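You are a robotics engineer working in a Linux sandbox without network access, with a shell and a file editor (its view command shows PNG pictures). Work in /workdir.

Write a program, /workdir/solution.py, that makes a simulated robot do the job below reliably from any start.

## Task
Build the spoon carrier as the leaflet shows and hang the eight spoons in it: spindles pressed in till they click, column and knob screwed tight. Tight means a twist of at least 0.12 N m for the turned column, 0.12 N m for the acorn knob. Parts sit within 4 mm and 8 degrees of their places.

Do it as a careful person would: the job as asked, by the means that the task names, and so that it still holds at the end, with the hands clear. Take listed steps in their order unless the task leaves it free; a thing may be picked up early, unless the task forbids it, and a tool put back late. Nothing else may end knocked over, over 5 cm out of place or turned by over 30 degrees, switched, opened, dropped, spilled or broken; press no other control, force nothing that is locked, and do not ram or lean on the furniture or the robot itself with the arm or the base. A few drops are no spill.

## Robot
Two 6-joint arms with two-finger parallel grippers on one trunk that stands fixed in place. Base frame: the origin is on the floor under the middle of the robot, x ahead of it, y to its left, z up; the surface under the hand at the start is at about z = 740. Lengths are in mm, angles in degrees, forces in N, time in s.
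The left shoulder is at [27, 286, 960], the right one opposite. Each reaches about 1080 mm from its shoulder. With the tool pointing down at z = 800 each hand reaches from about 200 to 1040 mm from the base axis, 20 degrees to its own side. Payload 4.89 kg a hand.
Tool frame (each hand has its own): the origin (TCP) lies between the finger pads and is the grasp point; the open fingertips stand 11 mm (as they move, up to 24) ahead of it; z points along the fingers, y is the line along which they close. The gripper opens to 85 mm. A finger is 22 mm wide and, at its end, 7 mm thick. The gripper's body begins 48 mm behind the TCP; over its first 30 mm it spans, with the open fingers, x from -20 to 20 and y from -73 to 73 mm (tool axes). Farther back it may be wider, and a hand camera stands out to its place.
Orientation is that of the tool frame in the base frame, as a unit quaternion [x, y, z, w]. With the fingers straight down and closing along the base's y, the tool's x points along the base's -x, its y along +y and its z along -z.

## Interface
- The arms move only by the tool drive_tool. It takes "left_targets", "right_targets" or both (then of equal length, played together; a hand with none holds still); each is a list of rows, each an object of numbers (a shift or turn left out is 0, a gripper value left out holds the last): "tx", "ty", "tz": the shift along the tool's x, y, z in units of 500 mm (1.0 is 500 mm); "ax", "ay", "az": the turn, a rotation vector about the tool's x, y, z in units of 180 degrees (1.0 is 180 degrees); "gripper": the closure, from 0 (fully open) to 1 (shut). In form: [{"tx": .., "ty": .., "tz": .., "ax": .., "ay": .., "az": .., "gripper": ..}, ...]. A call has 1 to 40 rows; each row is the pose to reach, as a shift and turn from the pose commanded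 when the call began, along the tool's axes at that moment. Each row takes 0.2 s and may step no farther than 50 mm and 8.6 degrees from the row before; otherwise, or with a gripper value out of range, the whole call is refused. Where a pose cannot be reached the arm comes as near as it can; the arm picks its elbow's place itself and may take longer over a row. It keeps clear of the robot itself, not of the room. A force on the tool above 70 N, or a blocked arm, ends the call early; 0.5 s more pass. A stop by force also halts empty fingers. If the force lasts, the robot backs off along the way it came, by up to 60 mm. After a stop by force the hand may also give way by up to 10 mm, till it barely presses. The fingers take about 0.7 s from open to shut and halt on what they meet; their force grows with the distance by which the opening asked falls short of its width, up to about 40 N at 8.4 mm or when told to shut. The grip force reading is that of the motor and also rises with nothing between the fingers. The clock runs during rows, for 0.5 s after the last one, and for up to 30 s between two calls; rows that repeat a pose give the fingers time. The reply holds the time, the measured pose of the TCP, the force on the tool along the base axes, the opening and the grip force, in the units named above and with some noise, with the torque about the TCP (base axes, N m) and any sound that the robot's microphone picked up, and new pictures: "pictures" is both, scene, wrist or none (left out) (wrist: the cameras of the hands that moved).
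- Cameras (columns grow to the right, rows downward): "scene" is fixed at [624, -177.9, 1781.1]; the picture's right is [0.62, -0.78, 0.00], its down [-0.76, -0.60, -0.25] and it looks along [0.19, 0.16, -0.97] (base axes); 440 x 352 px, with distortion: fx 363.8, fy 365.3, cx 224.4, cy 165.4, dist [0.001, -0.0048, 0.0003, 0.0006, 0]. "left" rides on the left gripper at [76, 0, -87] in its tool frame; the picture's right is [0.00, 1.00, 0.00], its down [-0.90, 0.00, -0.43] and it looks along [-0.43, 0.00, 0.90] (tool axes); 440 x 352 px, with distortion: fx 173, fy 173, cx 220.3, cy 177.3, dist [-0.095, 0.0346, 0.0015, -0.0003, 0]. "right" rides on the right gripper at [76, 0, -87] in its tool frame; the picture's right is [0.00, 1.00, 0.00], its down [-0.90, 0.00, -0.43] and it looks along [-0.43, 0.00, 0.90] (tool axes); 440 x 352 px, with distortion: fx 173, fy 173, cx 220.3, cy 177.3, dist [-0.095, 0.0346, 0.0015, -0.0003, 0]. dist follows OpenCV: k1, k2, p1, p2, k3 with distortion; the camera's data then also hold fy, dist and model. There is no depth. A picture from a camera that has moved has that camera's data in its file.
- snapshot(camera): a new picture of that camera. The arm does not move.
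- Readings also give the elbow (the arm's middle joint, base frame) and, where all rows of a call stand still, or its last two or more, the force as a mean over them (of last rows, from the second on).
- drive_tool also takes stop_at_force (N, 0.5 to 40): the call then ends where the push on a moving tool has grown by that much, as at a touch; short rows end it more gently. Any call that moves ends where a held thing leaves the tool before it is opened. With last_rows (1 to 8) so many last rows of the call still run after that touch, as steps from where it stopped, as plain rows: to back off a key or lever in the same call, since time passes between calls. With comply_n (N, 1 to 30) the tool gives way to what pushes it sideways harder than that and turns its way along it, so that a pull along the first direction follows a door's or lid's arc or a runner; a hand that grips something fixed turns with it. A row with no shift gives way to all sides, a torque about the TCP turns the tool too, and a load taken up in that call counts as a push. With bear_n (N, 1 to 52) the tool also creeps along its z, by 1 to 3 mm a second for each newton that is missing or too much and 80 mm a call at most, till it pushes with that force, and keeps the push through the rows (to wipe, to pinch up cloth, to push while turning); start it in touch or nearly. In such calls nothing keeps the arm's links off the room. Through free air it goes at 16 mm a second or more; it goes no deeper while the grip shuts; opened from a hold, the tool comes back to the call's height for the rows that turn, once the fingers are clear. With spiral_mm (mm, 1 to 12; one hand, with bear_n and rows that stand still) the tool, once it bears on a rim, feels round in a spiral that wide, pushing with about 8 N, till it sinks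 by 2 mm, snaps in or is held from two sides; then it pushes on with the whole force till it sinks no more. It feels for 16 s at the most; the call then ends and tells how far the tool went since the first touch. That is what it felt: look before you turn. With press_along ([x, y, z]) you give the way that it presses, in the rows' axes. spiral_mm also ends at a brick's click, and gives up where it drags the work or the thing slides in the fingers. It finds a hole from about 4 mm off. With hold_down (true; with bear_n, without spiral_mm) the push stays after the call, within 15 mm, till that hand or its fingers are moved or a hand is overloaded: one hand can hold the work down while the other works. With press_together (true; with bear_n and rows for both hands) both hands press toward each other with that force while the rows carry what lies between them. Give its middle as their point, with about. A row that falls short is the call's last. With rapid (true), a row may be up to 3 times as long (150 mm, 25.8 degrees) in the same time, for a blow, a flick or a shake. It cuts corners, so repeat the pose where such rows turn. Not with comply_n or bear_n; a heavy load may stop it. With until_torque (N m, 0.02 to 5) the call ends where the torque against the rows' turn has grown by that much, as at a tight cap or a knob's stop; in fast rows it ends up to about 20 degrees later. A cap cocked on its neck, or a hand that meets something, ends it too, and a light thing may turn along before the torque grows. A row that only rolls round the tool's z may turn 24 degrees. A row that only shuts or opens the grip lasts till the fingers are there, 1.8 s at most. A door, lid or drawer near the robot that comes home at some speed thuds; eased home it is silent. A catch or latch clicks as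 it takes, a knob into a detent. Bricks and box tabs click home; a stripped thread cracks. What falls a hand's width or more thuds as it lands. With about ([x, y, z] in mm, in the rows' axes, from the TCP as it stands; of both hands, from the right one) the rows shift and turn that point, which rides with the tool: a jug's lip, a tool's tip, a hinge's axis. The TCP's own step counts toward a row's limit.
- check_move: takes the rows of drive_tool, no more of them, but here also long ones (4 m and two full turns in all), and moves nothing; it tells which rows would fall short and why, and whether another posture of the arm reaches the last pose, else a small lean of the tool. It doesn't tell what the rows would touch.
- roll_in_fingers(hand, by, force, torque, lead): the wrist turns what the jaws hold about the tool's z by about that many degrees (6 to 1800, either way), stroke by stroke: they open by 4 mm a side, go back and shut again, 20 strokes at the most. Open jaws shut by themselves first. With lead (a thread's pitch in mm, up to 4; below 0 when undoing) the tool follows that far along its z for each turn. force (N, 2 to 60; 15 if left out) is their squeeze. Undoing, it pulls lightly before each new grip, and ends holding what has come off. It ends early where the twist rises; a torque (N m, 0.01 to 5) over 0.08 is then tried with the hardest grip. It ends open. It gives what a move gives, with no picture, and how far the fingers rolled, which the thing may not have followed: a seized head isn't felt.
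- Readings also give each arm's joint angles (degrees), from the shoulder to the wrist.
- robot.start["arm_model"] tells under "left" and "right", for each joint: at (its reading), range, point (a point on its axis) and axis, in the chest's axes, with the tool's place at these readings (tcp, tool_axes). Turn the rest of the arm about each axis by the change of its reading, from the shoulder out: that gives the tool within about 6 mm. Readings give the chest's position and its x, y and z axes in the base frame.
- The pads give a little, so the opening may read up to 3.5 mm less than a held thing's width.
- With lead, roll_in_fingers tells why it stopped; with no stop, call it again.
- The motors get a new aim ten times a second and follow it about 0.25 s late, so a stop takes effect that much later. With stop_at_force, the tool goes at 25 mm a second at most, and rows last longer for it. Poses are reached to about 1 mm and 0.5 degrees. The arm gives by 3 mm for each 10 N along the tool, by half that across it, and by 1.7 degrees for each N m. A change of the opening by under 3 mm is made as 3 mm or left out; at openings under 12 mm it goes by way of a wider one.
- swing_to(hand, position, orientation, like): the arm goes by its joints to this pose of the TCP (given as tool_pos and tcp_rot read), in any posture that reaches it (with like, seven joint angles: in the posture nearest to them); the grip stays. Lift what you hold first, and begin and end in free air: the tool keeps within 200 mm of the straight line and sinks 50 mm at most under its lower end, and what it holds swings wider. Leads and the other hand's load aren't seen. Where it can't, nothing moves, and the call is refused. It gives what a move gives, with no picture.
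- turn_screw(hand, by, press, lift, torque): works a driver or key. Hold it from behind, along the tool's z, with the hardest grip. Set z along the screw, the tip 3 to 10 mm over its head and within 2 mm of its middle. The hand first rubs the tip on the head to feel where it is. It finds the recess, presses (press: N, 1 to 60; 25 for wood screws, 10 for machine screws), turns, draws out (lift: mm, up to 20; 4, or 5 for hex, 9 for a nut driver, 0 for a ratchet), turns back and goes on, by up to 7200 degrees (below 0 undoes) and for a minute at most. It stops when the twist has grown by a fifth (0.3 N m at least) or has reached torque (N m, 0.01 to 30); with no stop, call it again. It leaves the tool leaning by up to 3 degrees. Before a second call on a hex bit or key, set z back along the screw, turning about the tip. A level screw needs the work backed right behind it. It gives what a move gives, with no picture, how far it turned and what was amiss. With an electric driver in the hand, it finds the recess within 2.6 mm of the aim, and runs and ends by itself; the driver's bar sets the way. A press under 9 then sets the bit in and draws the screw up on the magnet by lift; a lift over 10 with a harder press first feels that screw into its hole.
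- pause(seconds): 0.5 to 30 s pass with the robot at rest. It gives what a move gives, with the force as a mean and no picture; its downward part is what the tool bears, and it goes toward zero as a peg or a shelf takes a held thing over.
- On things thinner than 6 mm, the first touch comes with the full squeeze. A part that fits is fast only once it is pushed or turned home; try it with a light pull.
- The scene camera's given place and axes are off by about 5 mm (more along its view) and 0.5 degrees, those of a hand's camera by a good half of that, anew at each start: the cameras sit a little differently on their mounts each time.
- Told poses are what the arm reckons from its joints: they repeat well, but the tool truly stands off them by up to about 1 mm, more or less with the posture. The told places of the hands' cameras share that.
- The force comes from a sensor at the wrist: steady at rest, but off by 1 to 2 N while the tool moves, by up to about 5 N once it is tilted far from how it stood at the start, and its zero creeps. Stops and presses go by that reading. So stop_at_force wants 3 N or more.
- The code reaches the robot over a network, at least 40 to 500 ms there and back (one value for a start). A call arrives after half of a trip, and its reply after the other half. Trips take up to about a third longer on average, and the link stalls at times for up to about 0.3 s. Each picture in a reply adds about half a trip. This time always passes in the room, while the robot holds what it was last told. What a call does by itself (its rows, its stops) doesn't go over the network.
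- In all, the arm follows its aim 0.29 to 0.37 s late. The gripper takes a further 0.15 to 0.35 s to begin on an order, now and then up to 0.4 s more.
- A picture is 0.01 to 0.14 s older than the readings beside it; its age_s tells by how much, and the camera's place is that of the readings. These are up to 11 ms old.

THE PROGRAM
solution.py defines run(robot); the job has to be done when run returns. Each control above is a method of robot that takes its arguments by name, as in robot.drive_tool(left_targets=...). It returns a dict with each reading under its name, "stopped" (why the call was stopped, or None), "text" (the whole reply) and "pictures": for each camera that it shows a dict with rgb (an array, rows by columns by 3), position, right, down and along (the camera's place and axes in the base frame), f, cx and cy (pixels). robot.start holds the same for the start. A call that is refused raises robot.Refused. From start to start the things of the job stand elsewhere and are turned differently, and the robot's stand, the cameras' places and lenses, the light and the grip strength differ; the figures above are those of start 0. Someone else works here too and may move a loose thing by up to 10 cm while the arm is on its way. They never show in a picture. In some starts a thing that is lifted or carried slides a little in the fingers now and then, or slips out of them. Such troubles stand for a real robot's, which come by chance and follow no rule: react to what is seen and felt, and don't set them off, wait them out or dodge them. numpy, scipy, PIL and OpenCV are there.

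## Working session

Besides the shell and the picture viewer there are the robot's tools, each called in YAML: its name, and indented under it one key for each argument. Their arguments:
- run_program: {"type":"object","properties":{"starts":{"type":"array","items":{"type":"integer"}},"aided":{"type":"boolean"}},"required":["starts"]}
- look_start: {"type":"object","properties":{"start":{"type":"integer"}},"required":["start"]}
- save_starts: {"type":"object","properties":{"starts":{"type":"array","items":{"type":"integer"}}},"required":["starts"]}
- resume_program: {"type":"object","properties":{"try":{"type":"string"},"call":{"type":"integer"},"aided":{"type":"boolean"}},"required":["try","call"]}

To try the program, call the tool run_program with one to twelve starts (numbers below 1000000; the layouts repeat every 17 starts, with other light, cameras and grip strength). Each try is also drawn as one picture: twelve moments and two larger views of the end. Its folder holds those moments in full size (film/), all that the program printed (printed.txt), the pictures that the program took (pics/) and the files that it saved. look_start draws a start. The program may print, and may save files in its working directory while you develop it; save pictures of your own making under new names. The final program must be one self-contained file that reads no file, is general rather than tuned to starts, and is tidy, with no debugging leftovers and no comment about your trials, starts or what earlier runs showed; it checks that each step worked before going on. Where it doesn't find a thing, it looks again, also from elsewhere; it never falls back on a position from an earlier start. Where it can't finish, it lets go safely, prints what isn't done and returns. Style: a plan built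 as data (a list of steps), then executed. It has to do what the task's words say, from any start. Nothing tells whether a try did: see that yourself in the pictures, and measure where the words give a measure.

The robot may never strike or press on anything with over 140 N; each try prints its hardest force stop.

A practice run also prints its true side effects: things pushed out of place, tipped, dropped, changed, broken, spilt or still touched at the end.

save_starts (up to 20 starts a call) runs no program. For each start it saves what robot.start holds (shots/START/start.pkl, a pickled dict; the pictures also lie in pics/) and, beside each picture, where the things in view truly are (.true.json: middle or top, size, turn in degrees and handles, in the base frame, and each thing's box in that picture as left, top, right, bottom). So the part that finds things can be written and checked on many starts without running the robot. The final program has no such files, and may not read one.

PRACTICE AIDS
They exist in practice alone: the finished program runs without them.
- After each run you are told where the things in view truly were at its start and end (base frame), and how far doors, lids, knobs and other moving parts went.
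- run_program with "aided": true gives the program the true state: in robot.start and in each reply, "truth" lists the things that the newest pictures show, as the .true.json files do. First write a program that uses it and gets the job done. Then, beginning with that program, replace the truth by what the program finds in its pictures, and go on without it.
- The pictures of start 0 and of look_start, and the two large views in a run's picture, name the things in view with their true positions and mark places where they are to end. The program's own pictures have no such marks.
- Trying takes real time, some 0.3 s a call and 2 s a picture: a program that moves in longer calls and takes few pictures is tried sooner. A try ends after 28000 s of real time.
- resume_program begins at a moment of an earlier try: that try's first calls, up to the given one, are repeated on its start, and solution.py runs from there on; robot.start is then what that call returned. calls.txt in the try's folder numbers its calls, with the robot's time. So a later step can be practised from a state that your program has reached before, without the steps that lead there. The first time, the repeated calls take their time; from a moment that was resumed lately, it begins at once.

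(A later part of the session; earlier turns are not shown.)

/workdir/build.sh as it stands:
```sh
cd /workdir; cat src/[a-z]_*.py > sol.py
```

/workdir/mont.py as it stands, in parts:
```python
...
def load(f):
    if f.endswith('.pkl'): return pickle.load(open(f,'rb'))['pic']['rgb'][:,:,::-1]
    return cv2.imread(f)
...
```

```bash
cd /workdir; ls runs/059_start190/pics | wc -l; ls runs/059_start190/pics | tail -8; cat runs/059_start190/pics/$(ls runs/059_start190/pics | grep json | tail -1); cat dev.py; cat mk.sh; cat vw.py
```

```text
332
784_right.json
784_right.png
786_right.json
786_right.png
788_right.json
788_right.png
791_right.json
791_right.png
{"position": [737.5, -184.6, 846.7], "right": [0.1968, 0.9805, -0.0045], "down": [-0.1272, 0.0301, 0.9915], "along": [0.9721, -0.1946, 0.1306], "f": 173.0, "cx": 220.3, "cy": 177.3, "fy": 173.0, "dist": [-0.095, 0.0346, 0.0015, -0.0003, 0], "model": "radial", "age_s": 0.029}

# ================================================================ DEVELOPMENT WRAPPER
import pickle, time, traceback, os, contextlib, io
np.set_printoptions(precision=1, suppress=True, linewidth=200)
LOGF = None
STATE = dict(n=0, truth=None, clock=0)
TRUE_NAME = {"foot": "round foot", "column": "turned column", "knob": "acorn knob", "slotted wheel": "slotted wheel",
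             "small wheel": "small wheel", "spindle": "turned spindle", "spoon": "boxwood spoon"}
KINDS = {k.name: k for k in (LEAFLET, RACK, BLOCK, SLOTTED, SMALL, FOOT, COLUMN, KNOB, SPINDLE, SPOON)}


def log(*a):
    LOGF.write(" ".join(str(x) for x in a) + "\n"); LOGF.flush()


class Capped(Exception): pass


class Proxy:
    def __init__(s, robot):
        s.r, s.start, s.Refused = robot, robot.start, robot.Refused

    def __getattr__(s, name):
        def f(**k):
            STATE["n"] += 1
            try:
                rep = getattr(s.r, name)(**k)
            except s.r.Refused as e:
                log(" ", STATE["n"], name, "REFUSED", e); raise
            h = k.get("hand") or k.get("camera") or ("left" if "left_targets" in k else "right")
            if rep.get("truth") is not None: STATE["truth"] = rep["truth"]
            opt = {a: b for a, b in k.items() if "targets" not in a and a not in ("hand", "camera")}
            rows = k.get(h + "_targets")
            if name != "snapshot":
                q = Rotation.from_quat(rep[h + "_tcp_rot"]).as_matrix()
                log(" ", STATE["n"], f"{rep['clock']:.0f}s", h[0], name[:5], len(rows) if rows else "", opt or "", np.array(rep[h + "_tool_pos"]),
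                    f"lean{slant(-q[:, 2]):.0f}", "F", np.array(rep[h + "_wrist_force"]), f"Tz{rep[h + '_ft_torque'][2]:.2f}", "gap", rep[h + "_finger_gap"],
                    *(["STOP", rep["stopped"]] if rep["stopped"] else []), *(["HEARD", rep["heard"]] if rep.get("heard") else []),
                    *(["rolled", rep.get("fingers rolled")] if name == "roll_in_fingers" else []))
                STATE["clock"] = rep["clock"]
                if rep["clock"] > CAP: raise Capped()
                extra = [l for l in rep["text"].split("\n") if l.split(":")[0] not in rep and "joints allow" not in l and l != rep["stopped"] and not l.startswith("stopped")]
                extra += [f"{a}={b}" for a, b in rep.items() if not a.startswith(("left_", "right_", "chest")) and a not in ("text", "pictures", "clock", "stopped", "truth", "heard", "fingers rolled", "strokes") and "joints allow" not in a and not a.startswith("stopped in")]
                if extra: log("     TEXT", extra)
            return rep
        return f


def dump_world(world):
    ix = lambda h: None if h is None else world.things.index(h) if isinstance(h, Thing) else h.name
    return dict(things=[(t.kind.name, t.local.copy(), ix(t.holder), t.lost, False, t.pose.copy()) for t in world.things],
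                front=world.front, site=world.site)


def error(thing):
    tr = STATE["truth"]
    if not tr: return ""
    tr = tr["things"] if isinstance(tr, dict) else tr
    if thing.kind in (BLOCK, RACK):
        kids = [t for t in CELL.world.things if t.holder is thing]
        return "kid " + error(kids[0]) if kids else ""
    c = [t for t in tr if t["name"] == TRUE_NAME.get(thing.kind.name)]
    if not c: return "(no truth)"
    t = min(c, key=lambda t: norm(thing.middle - t["centre"]))
    out = f"err {thing.middle - t['centre']} tilt {slant(thing.pose[:3, 2]):.0f}/{t['tilt']}"
    if thing.kind is SPOON: out += f" yaw {bearing(thing.pose[:3, 0]):.0f},{bearing(thing.pose[:3, 2]):.0f}/{t['yaw']} xz {thing.pose[2, 0]:.1f}"
    if thing.kind.period == 45: out += f" dyaw {wrap(bearing(thing.pose[:3, 0]) - t['yaw'], 45):.1f}"
    return out


def instrument():
    g = globals()
    _look, _fit = Arm.look, fit
    scores = []

    def look(arm):
        v = _look(arm)
        pickle.dump(dict(pic={k: x for k, x in v.picture.items() if k != "rgb"}, png=cv2.imencode(".png", v.picture["rgb"])[1], hand=arm.name, tool=v.tool, gap=arm.gap, trim=arm.trim,
                         colour=arm.table_colour, truth=STATE["truth"], world=dump_world(arm.world)), open(f"v{STATE['n']:04d}.pkl", "wb"))
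        log(" ", STATE["n"], "look")
        return v
    Arm.look = look

    def fit2(*a, **k):
        r = _fit(*a, **k); scores.append(round(r[1], 2)); return r
    g["fit"] = fit2

    def traced(name, thing_of, show_scores=True):
        f = g[name]

        def w(*a, **k):
            th = thing_of(*a); before = th.pose.copy(); scores.clear()
            try:
                return f(*a, **k)
            finally:
                d = inverse(before) @ th.pose
                log(name.upper(), th.kind.name, scores if show_scores else max(scores or [0]), "moved", th.middle - at(before @ th.kind.middle),
                    f"{norm(rotation_vector(d)):.1f}deg", error(th))
        g[name] = w
    traced("confirm", lambda w, t, *a: t)
    traced("find", lambda c, t, *a: t, False)
    _locate = locate

    def locate2(w, th, *a):
        r = _locate(w, th, *a); log("  locate", th.kind.name, at(r[1] @ th.kind.middle), f"tilt {slant(r[1][:3, 2]):.0f} {r[0]:.2f}", "seat" if r[2] else "")
        if th.kind is SPOON and th.holder is None: log("    facing", "down" if r[1][2, 0] > .5 else "up" if r[1][2, 0] < -.5 else "side")
        pass; return r
    g["locate"] = locate2
    _pick = pick

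    def pick2(arm, m):
        log("PICK", m.part.kind.name, arm.name, "grasp", [x is m.grasp for x in m.part.kind.grasps].index(True), m.part.middle, "->", at(m.seat.pose), m.seat.holder and m.seat.holder.kind.name)
        return _pick(arm, m)
    g["pick"] = pick2
    _settle = settle

    def settle2(arm, tool, seat):
        r = _settle(arm, tool, seat); log("SETTLE", r, at(arm.pose) - at(tool)); return r
    g["settle"] = settle2
    _drag = drag

    def drag2(cell, part):
        before = part.middle; log("DRAG", part.kind.name, before); _drag(cell, part); log("DRAGGED to", part.middle)
    g["drag"] = drag2
    _twist = twist

    def twist2(*a):
        r = _twist(*a); log("TWIST", r); return r
    g["twist"] = twist2
    _init = Trouble.__init__

    def init(s, *a):
        _init(s, *a); log("TROUBLE", *a, "<", " ".join(f.name for f in traceback.extract_stack()[-8:-1] if f.name not in ("w", "f")))
    Trouble.__init__ = init


def dropper(cell, seed):
    """practice only: opens the fingers at a random moment of chosen carries, to exercise the recovery"""
    rng = np.random.default_rng(seed)
    plan = {k: set(rng.choice(8 if k in ("spindle", "spoon") else 1, n, replace=False).tolist()) if n >= 1 else set(np.flatnonzero(rng.random(2) < (n, n / 2)).tolist()) for k, n in DROPS.items()} if rng.random() < DROP_SHARE else {}
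    log("DROPPLAN", plan)
    g = globals(); _pick, _call, _mount = pick, Arm.call, mount
    count, fuse = {}, [None]

    def pick3(arm, m):
        k = m.part.kind.name; n = count.get(k, 0)
        fresh = m.part.holder is not None or m.part.kind not in SUPPLY
        count[k] = n + fresh
        fuse[0] = rng.uniform(0.4, 4.2) if fresh and n in plan.get(k, ()) else None
        return _pick(arm, m)

    def call3(arm, control, **o):
        key = arm.name + "_targets"
        if fuse[0] is not None and arm.held is not None and key in o and "gripper" not in o[key][0] and "bear_n" not in o:
            rows = o[key]
            if len(rows) * 0.2 + 1.0 > fuse[0]:
                i = int(fuse[0] / 0.2); fuse[0] = None
                rows = (rows + rows[-1:] * 9)[:i + 4]
                rows = [dict(r, gripper=1 - (arm.gap + 10) / 85) if n >= i else r for n, r in enumerate(rows)]
                part = arm.held; local = part.local; part.put(part.pose)
                _call(arm, control, **{key: rows})
                part.local, part.holder = local, arm
                log("DEVDROP", arm.held.kind.name, arm.held.middle)
                return arm.drive([arm.pose], 0)
            fuse[0] -= len(rows) * 0.2 + 1.0
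        return _call(arm, control, **o)

    def mount3(cell, kind, count=1):
        return _mount(cell, kind, count - (8 - len(cell.world.all(kind)) if kind in SUPPLY else 0))
    g["pick"], Arm.call, g["mount"] = pick3, call3, mount3
    for st in PLAN:
        if st.action is _mount: st.action = mount3


def run(robot):
    global LOGF, CELL
    LOGF = open("log.txt", "w")
    instrument()
    CELL = cell = Cell(Proxy(robot))
    first = 0
    if DROPS: globals()["ATTEMPTS"] = 6
    if DROPS: dropper(cell, int(robot.start["left_tool_pos"][0] * 10 + robot.start["right_tool_pos"][0] * 1000))
    if RESUME:
        s = pickle.load(open(RESUME, "rb")); first = s["step"]; STATE["n"] = s["n"]
        w = cell.world; w.front, w.site = s["world"]["front"], s["world"]["site"]
        w.things = [Thing(KINDS[t[0]], t[1], None, t[3], t[2] is not None and s["world"]["things"][t[2]][0] == "slotted wheel") for t in s["world"]["things"]]
        for th, t in zip(w.things, s["world"]["things"]):
            th.holder = None if t[2] is None else cell.arms[t[2]] if isinstance(t[2], str) else w.things[t[2]]
        for h, (trim, col) in s["cams"].items(): cell.arms[h].trim, cell.arms[h].table_colour = trim, col
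        cell.arm = cell.arms[s["arm"]]
    for index, step in enumerate(PLAN):
        if index < first or index in SKIP: continue
        if index > LAST:
            try:
                globals()["CAP"] = 99999; find(cell, cell.world.carrier())
                tr = STATE["truth"]; tr = tr["things"] if isinstance(tr, dict) else tr
                print("spindles z/tilt", *[f"{t['centre'][2]:.0f}/{t['tilt']}" for t in tr if t["name"] == "turned spindle"])
                cell.use(None)
            except Trouble: pass
            print("stopped before", step.name); return
        log("STEP", index, step.name, "call", STATE["n"], f"cpu {time.process_time():.0f}")
        pickle.dump(dict(step=index, n=STATE["n"], world=dump_world(cell.world), arm=cell.arm.name,
                         cams={h: (a.trim, a.table_colour) for h, a in cell.arms.items()}), open(f"s{index:02d}.pkl", "wb"))
        if index in HOOKS:
            try: log("HOOK", HOOKS[index]); exec(HOOKS[index], globals(), dict(cell=cell, w=cell.world))
            except Capped: print("hook ended"); return
            except Trouble: pass
        try:
            with contextlib.redirect_stdout(io.StringIO()): ok = attempt(cell, step)
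        except Capped:
            log("CAPPED"); print("capped in", step.name); return
        except Exception:
            log(traceback.format_exc()); print("CRASH", traceback.format_exc()[-400:]); return
        strays = [t for t in cell.world.things if t.kind in SUPPLY and t.holder is None]
        if not ok and DROPS and strays and cell.arm.held is None:
            log("GIVEN UP ON", strays[0].kind.name); print("gave up a", strays[0].kind.name); cell.world.things.remove(strays[0]); continue
        if not ok:
            let_go(cell); print("NOT DONE", step.name); log("NOT DONE"); return
    if DROPS:
        try:
            for hand, heading in (("left", 50), ("right", -50)):
                arm = cell.use(hand)
                arm.travel(pose(at(cell.world.one(FOOT).pose) + 90 * Z) @ turn(Z, -heading) @ turn(Y, -62) @ DOWN @ shift(Z, -260) @ turn(Z, 0) @ pose(-CAMERA * (1, 1, 0)), 85); arm.look()
            cell.use(None)
        except (Trouble, Capped): pass
    log("DONE"); print("DONE", STATE["clock"])


def roll_test(cell, count):
    """practice only: lays spindles down, rolls them against the leaflet and fetches them back"""
    w = cell.world; rng = np.random.default_rng(3)
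    for i in range(count):
        try:
            recover(cell); part = [p for p in w.all(SPINDLE) if p.holder is not None][0]
            leaf = w.one(LEAFLET).pose; yaw = bearing(leaf[:3, 0]); ahead = turn(Z, yaw)[:3, 0]
            seats = []
            for side in rng.permutation(np.arange(-190, 191, 20)):
                for back in (90, 120, 150):
                    T = pose(at(leaf) + side * leaf[:3, 1] - back * ahead) @ turn(Z, yaw + 90) @ SPINDLE.rests[0]
                    way = np.concatenate([apply(pose(k * ahead) @ T, SPINDLE.points) for k in np.arange(-40, back - 30, 10)])
                    if distance(w.without(part), way, 30).min() > 20: seats.append(Seat(None, T))
            side = 1
            seats = sorted(seats, key=lambda s: -side * at(s.pose)[1] + rng.uniform(0, 250))[:8]
            carry(cell, [part], seats); find(cell, part)
            for _ in range(4):
                gap = float((at(leaf) - part.middle) @ ahead)
                if gap < 14: break
                push = min(gap - 7, 75) + 12
                head, lean, roll = grid((-50, -30, -15, 0, 15, 30, 50), (35, 45, 55), (0, 90, 180, 270))
                tools = pose(part.middle * (1, 1, 0) + 744 * Z - 22 * ahead) @ turn(Z, yaw + head) @ turn(Y, -lean) @ DOWN @ shift(Z, -fingertip(0) - 9) @ turn(Z, roll)
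                costs = np.array([w.price(h, np.stack([tools, tools @ shift(Z, -45), pose(push * ahead) @ tools, pose(push * ahead) @ tools @ shift(Z, -45)], 1), 0, [part, w.one(LEAFLET)]) + np.abs(head) / 10 for h in HANDS])
                if not np.isfinite(costs.min()): log("NOPUSH"); break
                h, k = np.unravel_index(costs.argmin(), costs.shape); arm, tool = cell.use(list(HANDS)[h]), tools[k]
                arm.travel(tool @ shift(Z, -45), 0); arm.line(tool); arm.feel(pose(np.linspace(0, push, 20)[:, None] * ahead) @ tool, 6); arm.back_off()
                part.local = pose((push - 12) * ahead) @ part.local; part.lost = True
                find(cell, part)
            log("ROLLED to", part.middle, "gap to leaflet", round(float((at(leaf) - part.middle) @ ahead)), "n", STATE["n"])
            t0 = STATE["clock"]
            for k in range(3):
                try:
                    recover(cell); carry(cell, [part], w.seats(SUPPLY, SPINDLE) if 0 else free_spots(w, part, SPINDLE.rests[0], 10)); break
                except MISHAPS: pass
            log("FETCHED", part.middle, "drags", part.drags, "time", round(STATE["clock"] - t0)); print("fetched", part.middle, "drags", part.drags)
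        except MISHAPS as e:
            log("TESTFAIL", e)
# usage: [DROPS="{...}"] [SHARE=0.6] [SKIP="(..)"] sh mk.sh [LAST] [RESUME]
cd /workdir; sh build.sh; cat sol.py dev.py > solution.py
echo "LAST = ${1:-99}" >> solution.py
echo "DROPS = ${DROPS:-None}; DROP_SHARE = ${SHARE:-1}; SKIP = ${SKIP:-()}; CAP = ${CAP:-99999}; HOOKS = dict(${HOOKS:-})" >> solution.py
if [ -n "$2" ]; then echo "RESUME = '$2'" >> solution.py; else echo "RESUME = None" >> solution.py; fi
python -c "import ast;ast.parse(open('solution.py').read())"
import sol,pickle,glob,sys,os
from sol import *
np.set_printoptions(precision=1,suppress=True,linewidth=170)
KINDS={k.name:k for k in (LEAFLET,RACK,BLOCK,SLOTTED,SMALL,FOOT,COLUMN,KNOB,SPINDLE,SPOON)}
TRUE_NAME = {"foot": "round foot", "column": "turned column", "knob": "acorn knob", "slotted wheel": "slotted wheel","small wheel": "small wheel", "spindle": "turned spindle", "spoon": "boxwood spoon"}
class A:
    def __init__(s,name,T,gap,world): s.name,s.pose,s.gap,s.world=name,T,gap,world
    @property
    def held(s): return next((t for t in s.world.things if t.holder is s),None)
def rd(run): return glob.glob(f'/workdir/runs/*{run}')[-1] if not os.path.isdir(run) else run
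def calls(run): return [int(f[-8:-4]) for f in sorted(glob.glob(rd(run)+'/v*.pkl'))]
import functools
@functools.cache
def level(r,hand):
    ds=[pickle.load(open(f'{r}/v{n:04d}.pkl','rb')) for n in calls(r)[:8]]
    c=[View(dict(d['pic'],rgb=cv2.imdecode(d['png'],1)),d['tool'],d['gap'],d['trim'],np.full(3,130.)).colours for d in ds if d['hand']==hand]
    return table_colour(np.concatenate(c)).mean() if c else 130.
def load(run,n):
    d=pickle.load(open(f'{rd(run)}/v{n:04d}.pkl','rb'));pic=dict(d['pic'],rgb=cv2.imdecode(d['png'],1))
    col=d['colour']
    if col is None: col=np.full(3,130.)
    elif col.mean()<3: col=col*level(rd(run),d['hand'])
    v=View(pic,d['tool'],d['gap'],d['trim'],col);v.hand=d['hand'];w=World();w.front,w.site=d['world']['front'],d['world']['site']
    arm=A(d['hand'],d['tool'],d['gap'],w)
    w.things=[Thing(KINDS[t[0]],t[1],None,t[3]) for t in d['world']['things']]
    for th,t in zip(w.things,d['world']['things']): th.holder=None if t[2] is None else arm if isinstance(t[2],str) else w.things[t[2]]
    tr=d['truth'];v.truth=(tr['things'] if isinstance(tr,dict) else tr) or []
    return v,w,arm
def draw(v,items,centre,half=60,k=4,text=''):
    im=cv2.resize(v.picture['rgb'][...,::-1],None,fx=k,fy=k,interpolation=cv2.INTER_CUBIC)
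    for (layers,T),col in zip(items,[(255,255,0),(255,0,255),(0,255,0),(0,0,255)]*9):
        for L in layers:
            if L.pieces: P,o,n=v.outline([apply(T,p) for p in L.pieces]);uv=v.project(P)+o
            else: uv=v.project(apply(T,L.spots))
            for u in ((uv+.5)*k-.5).round().astype(int): cv2.circle(im,tuple(map(int,u)),1,col,-1)
    c=(v.project(np.array(centre,float))*k).astype(int).clip(0,(440*k,352*k))
    im=np.pad(im,((half*k,)*2,(half*k,)*2,(0,0)))[c[1]:c[1]+2*half*k,c[0]:c[0]+2*half*k].copy()
    cv2.putText(im,str(text),(3,14),0,.5,(255,255,255));return im
def sheet(ims,cols):
    ims=list(ims)
    while len(ims)%cols: ims.append(ims[0]*0)
    cv2.imwrite('/workdir/tmp/m.png',np.vstack([np.hstack(ims[i:i+cols]) for i in range(0,len(ims),cols)]))
```

View /workdir/runs/059_start190/film.png

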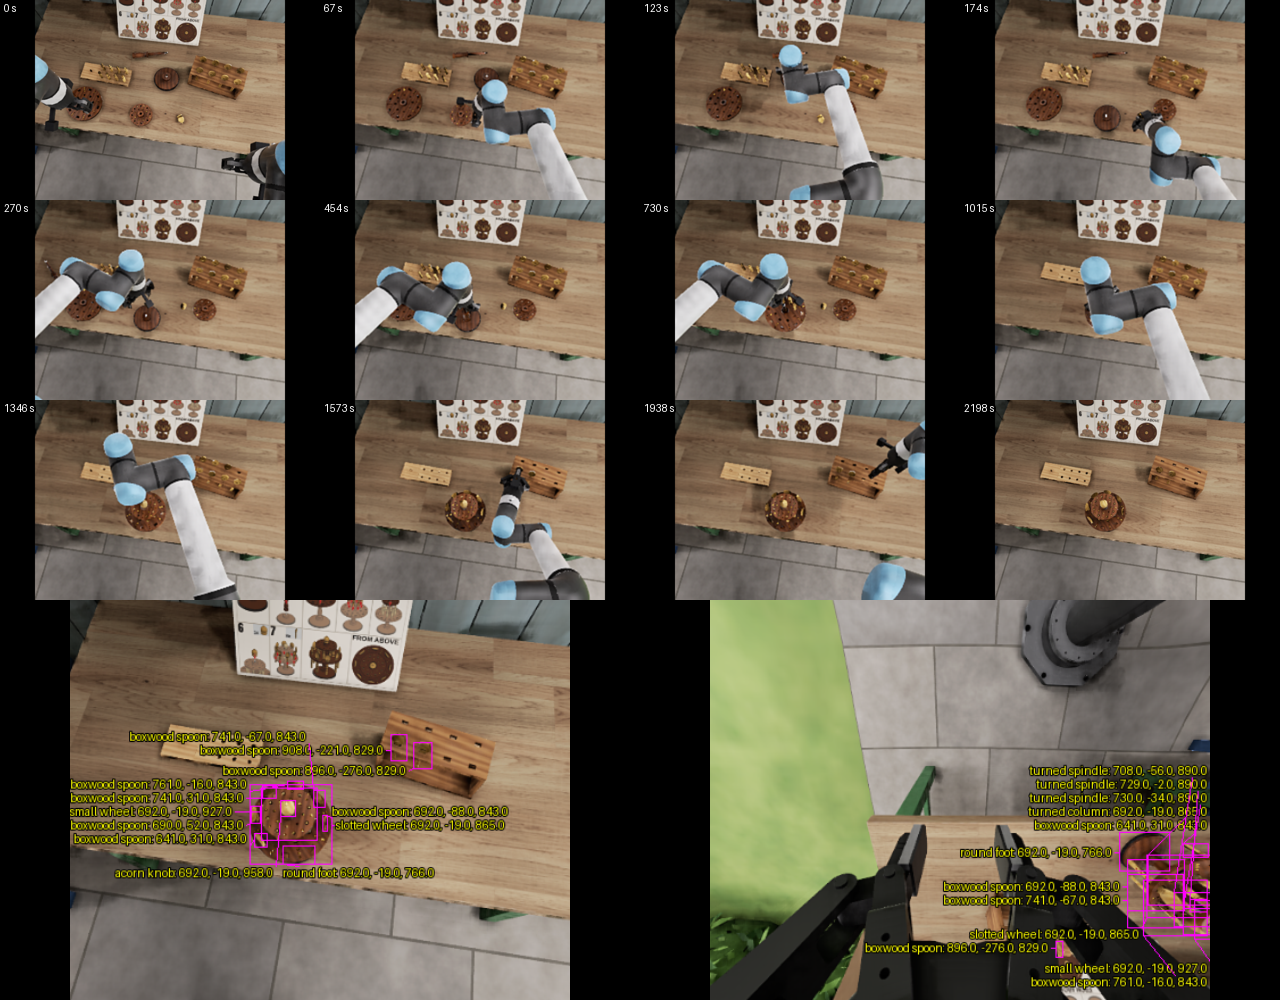

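View /workdir/runs/059_start183/film.png

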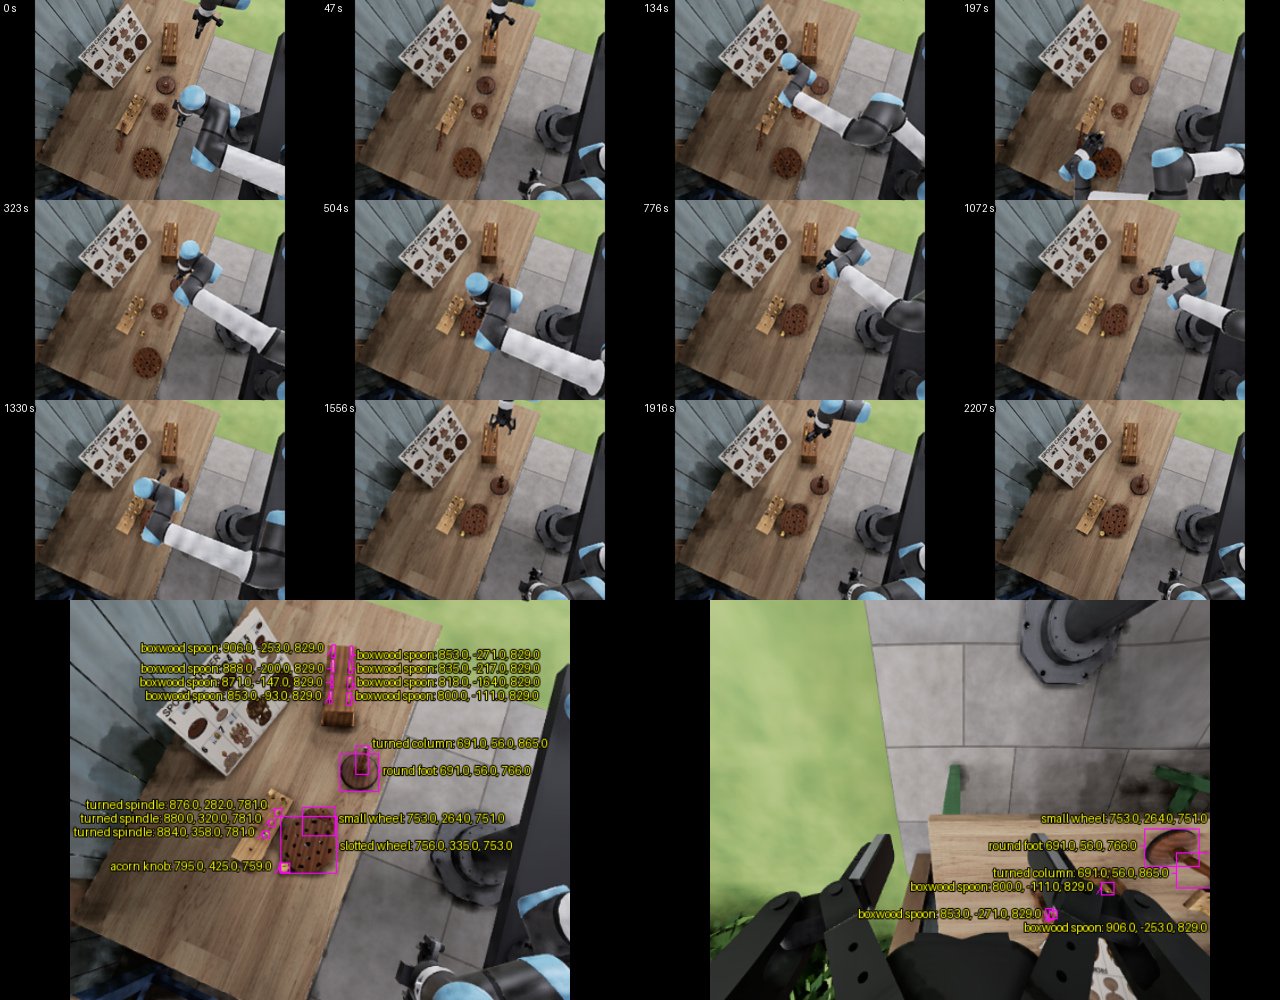

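```bash
cd /workdir; cat > tmp/ps.py <<'E'
import sys, glob, json
import numpy as np, cv2
run, a, b = sys.argv[1], int(sys.argv[2]), int(sys.argv[3]); step = int(sys.argv[4]) if len(sys.argv) > 4 else 1
fs = [f for f in sorted(glob.glob(f'runs/{run}/pics/*.png'), key=lambda f: int(f.split('/')[-1].split('_')[0])) if a <= int(f.split('/')[-1].split('_')[0]) <= b][::step][:12]
ims = []
for f in fs:
    im = cv2.imread(f); j = json.load(open(f[:-3] + 'json'))
    cv2.putText(im, f.split('/')[-1] + ' ' + str(np.round(j['position']).astype(int)), (3, 14), 0, .5, (0, 0, 255)); ims.append(im)
while len(ims) % 4: ims.append(ims[0] * 0)
cv2.imwrite('tmp/m.png', np.vstack([np.hstack(ims[i:i + 4]) for i in range(0, len(ims), 4)]))
E
ls runs/059_start190/pics | grep png | tr '\n' ' ' | tail -c 1400; echo; python tmp/ps.py 059_start190 590 700; cp tmp/m.png tmp/m1.png;  ls runs/059_start183/pics | grep png | tr '\n' ' ' | head -c 900; python tmp/ps.py 059_start183 150 230
```

```text
396_right.png 398_right.png 400_right.png 402_right.png 404_right.png 420_right.png 435_right.png 437_right.png 440_right.png 447_right.png 457_right.png 464_right.png 473_right.png 481_right.png 489_right.png 504_right.png 512_right.png 520_right.png 533_right.png 542_right.png 544_right.png 547_right.png 550_right.png 552_right.png 556_right.png 558_right.png 560_right.png 563_right.png 571_right.png 574_right.png 577_right.png 579_right.png 581_right.png 585_right.png 587_right.png 589_right.png 592_right.png 600_right.png 602_right.png 605_right.png 607_right.png 609_right.png 614_right.png 616_right.png 618_right.png 621_right.png 629_right.png 631_right.png 634_right.png 636_right.png 638_right.png 642_right.png 644_right.png 646_right.png 650_right.png 658_right.png 660_right.png 663_right.png 665_right.png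 667_right.png 671_right.png 673_right.png 675_right.png 678_right.png 686_right.png 688_right.png 692_right.png 694_right.png 696_right.png 699_right.png 701_right.png 703_right.png 706_right.png 714_right.png 716_right.png 719_right.png 721_right.png 723_right.png 726_right.png 728_right.png 730_right.png 734_right.png 742_right.png 744_right.png 747_right.png 749_right.png 751_right.png 755_right.png 757_right.png 759_right.png 762_right.png 770_right.png 772_right.png 775_right.png 777_right.png 779_right.png 784_right.png 786_right.png 788_right.png 791_right.png 
000_left.png 000_right.png 000_scene.png 004_left.png 006_left.png 009_left.png 013_left.png 017_right.png 020_right.png 022_right.png 026_right.png 029_right.png 031_right.png 034_right.png 051_left.png 054_left.png 057_left.png 073_left.png 075_left.png 078_left.png 093_left.png 096_left.png 099_left.png 101_left.png 105_left.png 119_left.png 134_left.png 145_left.png 147_left.png 149_left.png 151_left.png 154_left.png 162_left.png 165_left.png 167_left.png 169_left.png 172_left.png 175_left.png 177_left.png 179_left.png 182_left.png 187_right.png 189_right.png 191_right.png 194_right.png 199_left.png 201_left.png 203_left.png 205_left.png 207_left.png 210_left.png 212_left.png 214_left.png 217_left.png 220_right.png 222_right.png 225_right.png 228_right.png 231_left.png 233_left.png 237_left.png 239_left.png 241_left.png 243_left.png 245_left.png 247_left.png 251_left.png 253_left.png
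```

View /workdir/tmp/m1.png

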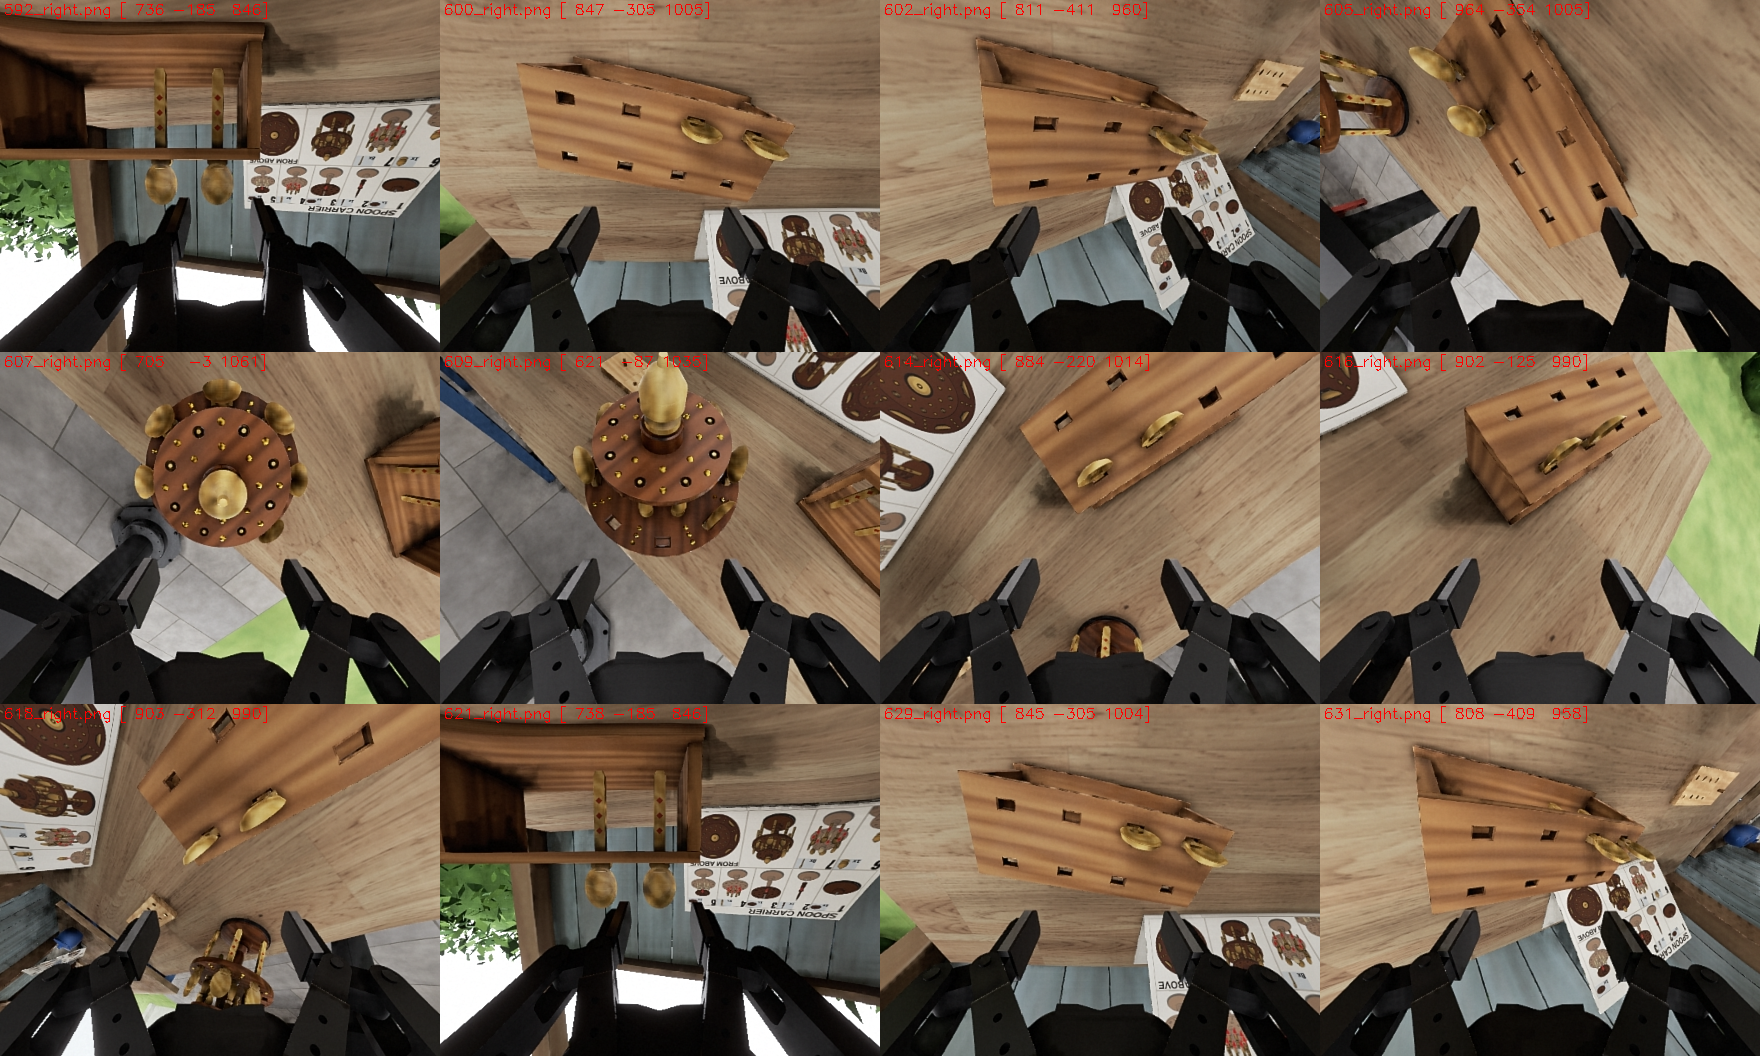

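View /workdir/tmp/m.png

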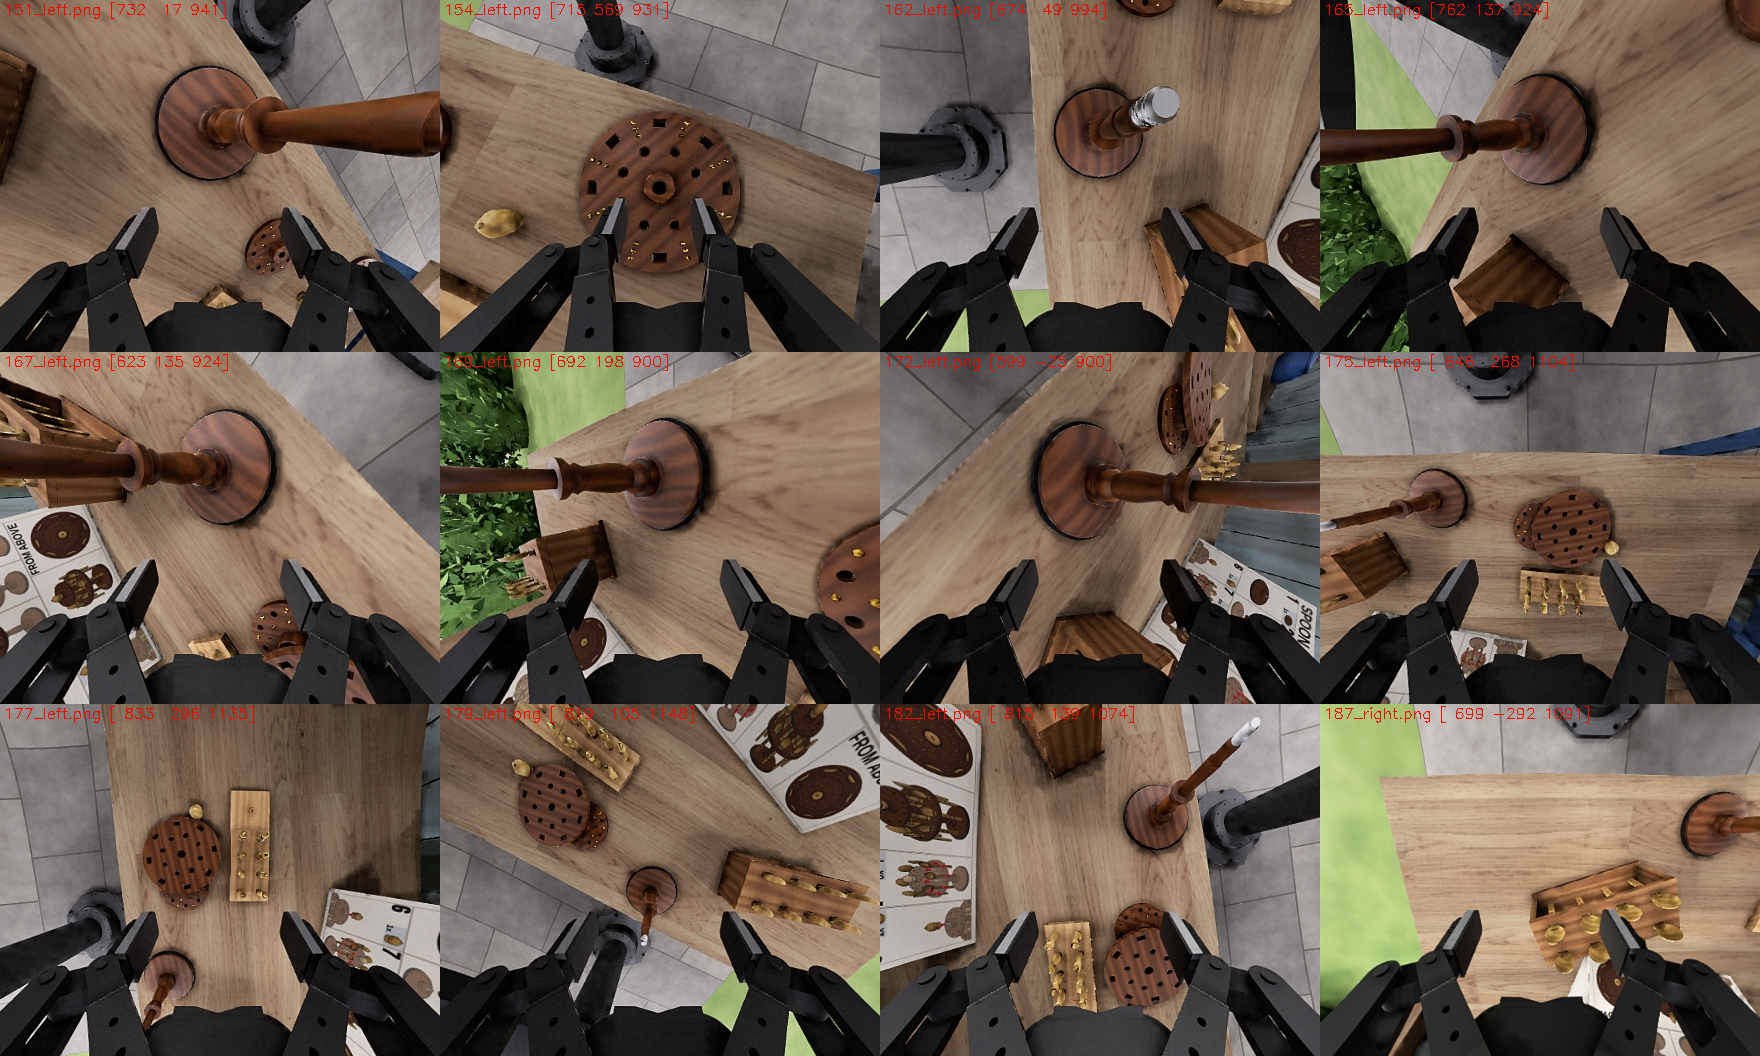

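```bash
cd /workdir; python - <<'E'
import pickle,glob,json
s=pickle.load(open(glob.glob('shots/*/start.pkl')[0],'rb'))
for j in s['arm_model']['right']['joints'] if 'joints' in s['arm_model']['right'] else s['arm_model']['right']: print(j)
print(s['arm_model']['right'].keys())
E
for r in 182 186; do echo $r; for f in $(ls runs/059_start$r/pics/*.json | sort -t/ -k4 -n | tail -n +95 | head -60); do python -c "
import json,sys;j=json.load(open('$f'));print('$f'.split('/')[-1][:-5],[round(x) for x in j['position']],end='; ')"; done; echo; done
grep -h "slipped out" runs/0[3-5]*/log.txt | cut -c1-60 | sort | uniq -c | sort -rn | head -20
```

```text
at
range
point
axis
slides
tcp
tool_axes
dict_keys(['at', 'range', 'point', 'axis', 'slides', 'tcp', 'tool_axes'])
182
555_right [817, -598, 927]; 557_right [836, -508, 903]; 559_right [836, -692, 904]; 561_right [712, -600, 880]; 563_right [748, -688, 881]; 565_right [673, -243, 1092]; 567_right [832, -287, 1122]; 569_right [820, -202, 1139]; 572_right [821, -178, 1062]; 575_left [661, 278, 1091]; 577_left [784, 348, 1135]; 579_left [851, 166, 1130]; 583_left [802, 115, 1070]; 586_right [790, -600, 926]; 588_right [811, -507, 904]; 590_right [810, -693, 903]; 592_right [686, -600, 881]; 594_right [668, 36, 1058]; 596_right [690, -84, 1075]; 598_right [811, -620, 926]; 600_right [810, -507, 902]; 602_right [718, -600, 904]; 604_right [722, -688, 880]; 606_right [810, -724, 879]; 608_right [683, -235, 1104]; 610_right [791, -316, 1133]; 612_right [834, -175, 1143]; 616_right [788, -185, 1070]; 619_left [676, 284, 1108]; 621_left [819, 243, 1127]; 623_left [803, 111, 1134]; 626_left [805, 180, 1073]; 629_right [839, -602, 927]; 631_right [860, -507, 903]; 633_right [770, -514, 881]; 635_right [946, -666, 984]; 637_right [965, -572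, 961]; 639_right [839, -665, 938]; 641_right [946, -741, 1089]; 643_right [952, -652, 1068]; 645_right [952, -828, 1068]; 648_right [705, 21, 1060]; 650_right [606, 120, 1074]; 654_right [1000, -699, 1107]; 656_right [974, -806, 1091]; 658_right [915, -740, 1068]; 660_right [1066, -612, 904]; 664_right [1071, -524, 883]; 668_right [1050, -722, 916]; 670_right [1031, -720, 1018]; 674_right [1085, -584, 1018]; 676_right [1087, -584, 1018]; 680_right [711, 35, 1060]; 682_right [690, 156, 1074]; 684_right [712, 35, 1059]; 686_right [692, 156, 1074]; 688_right [712, 34, 1060]; 690_right [692, 156, 1073]; 693_right [712, 34, 1060]; 695_right [692, 156, 1073]; 
186
589_right [679, -30, 1060]; 591_right [609, 71, 1074]; 593_right [719, -150, 989]; 595_right [639, -202, 966]; 597_right [581, -135, 942]; 599_right [664, -94, 981]; 601_right [794, -223, 942]; 603_right [647, -272, 1101]; 605_right [813, -317, 1129]; 607_right [813, -202, 1134]; 610_right [784, -72, 1078]; 615_left [656, 203, 1098]; 617_left [819, 255, 1133]; 619_left [830, 148, 1130]; 622_left [772, 145, 1076]; 625_right [676, -564, 1064]; 627_right [762, -498, 1040]; 629_right [696, -656, 1040]; 631_right [572, -563, 1017]; 633_right [609, -475, 1017]; 635_right [672, -224, 1093]; 637_right [810, -349, 1138]; 639_right [795, -195, 1147]; 642_right [817, -172, 1070]; 646_left [664, 289, 1091]; 648_left [800, 344, 1124]; 650_left [818, 168, 1137]; 653_left [774, 153, 1068]; 656_right [867, -567, 1072]; 658_right [923, -474, 1056]; 660_right [944, -566, 1079]; 662_right [923, -660, 1056]; 664_right [708, 1, 1060]; 666_right [626, -83, 1035]; 668_right [909, -580, 1081]; 670_right [858, -501, 1056]; 672_right [924, -442, 1031]; 674_right [964, -527, 1072]; 676_right [924, -691, 1033]; 680_right [683, -317, 1103]; 682_right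 [791, -274, 1128]; 684_right [808, -176, 1134]; 687_right [789, -154, 1073]; 690_left [652, 308, 1104]; 692_left [834, 266, 1134]; 694_left [827, 150, 1135]; 697_left [826, 146, 1075]; 699_left [817, 612, 1053]; 701_left [723, 591, 1032]; 703_left [817, 499, 1031]; 705_left [909, 592, 1030]; 707_left [818, 717, 1009]; 710_left [692, 272, 1105]; 712_left [789, 328, 1127]; 714_left [842, 172, 1133]; 718_left [827, 81, 1064]; 721_right [658, -276, 1100]; 723_right [821, -280, 1124]; 725_right [803, -202, 1142]; 728_right [788, -151, 1070]; 
     57 TROUBLE the spoon slipped out of the fingers < line arrive d
     46 TROUBLE the spindle slipped out of the fingers < travel arri
     38 TROUBLE the spindle slipped out of the fingers < line arrive
     33 TROUBLE the spoon slipped out of the fingers < travel arrive
      7 TROUBLE the spindle slipped out of the fingers < carry place
      7 TROUBLE the slotted wheel slipped out of the fingers < trave
      7 TROUBLE the slotted wheel slipped out of the fingers < line 
      7 TROUBLE the knob slipped out of the fingers < travel arrive 
      7 TROUBLE the column slipped out of the fingers < travel arriv
      6 TROUBLE the foot slipped out of the fingers < line arrive dr
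      5 TROUBLE the spindle slipped out of the fingers < pick2 pick 
      5 TROUBLE the knob slipped out of the fingers < line arrive dr
      4 TROUBLE the spindle slipped out of the fingers < mount carry
      4 TROUBLE the small wheel slipped out of the fingers < travel 
      4 TROUBLE the small wheel slipped out of the fingers < line ar
      3 TROUBLE the knob slipped out of the fingers < carry place tr
      3 TROUBLE the knob slipped out of the fingers < carry pick2 pi
      3 TROUBLE the column slipped out of the fingers < line arrive 
      2 TROUBLE the spoon slipped out of the fingers < pick2 pick li
      2 TROUBLE the spoon slipped out of the fingers < mount carry p
```

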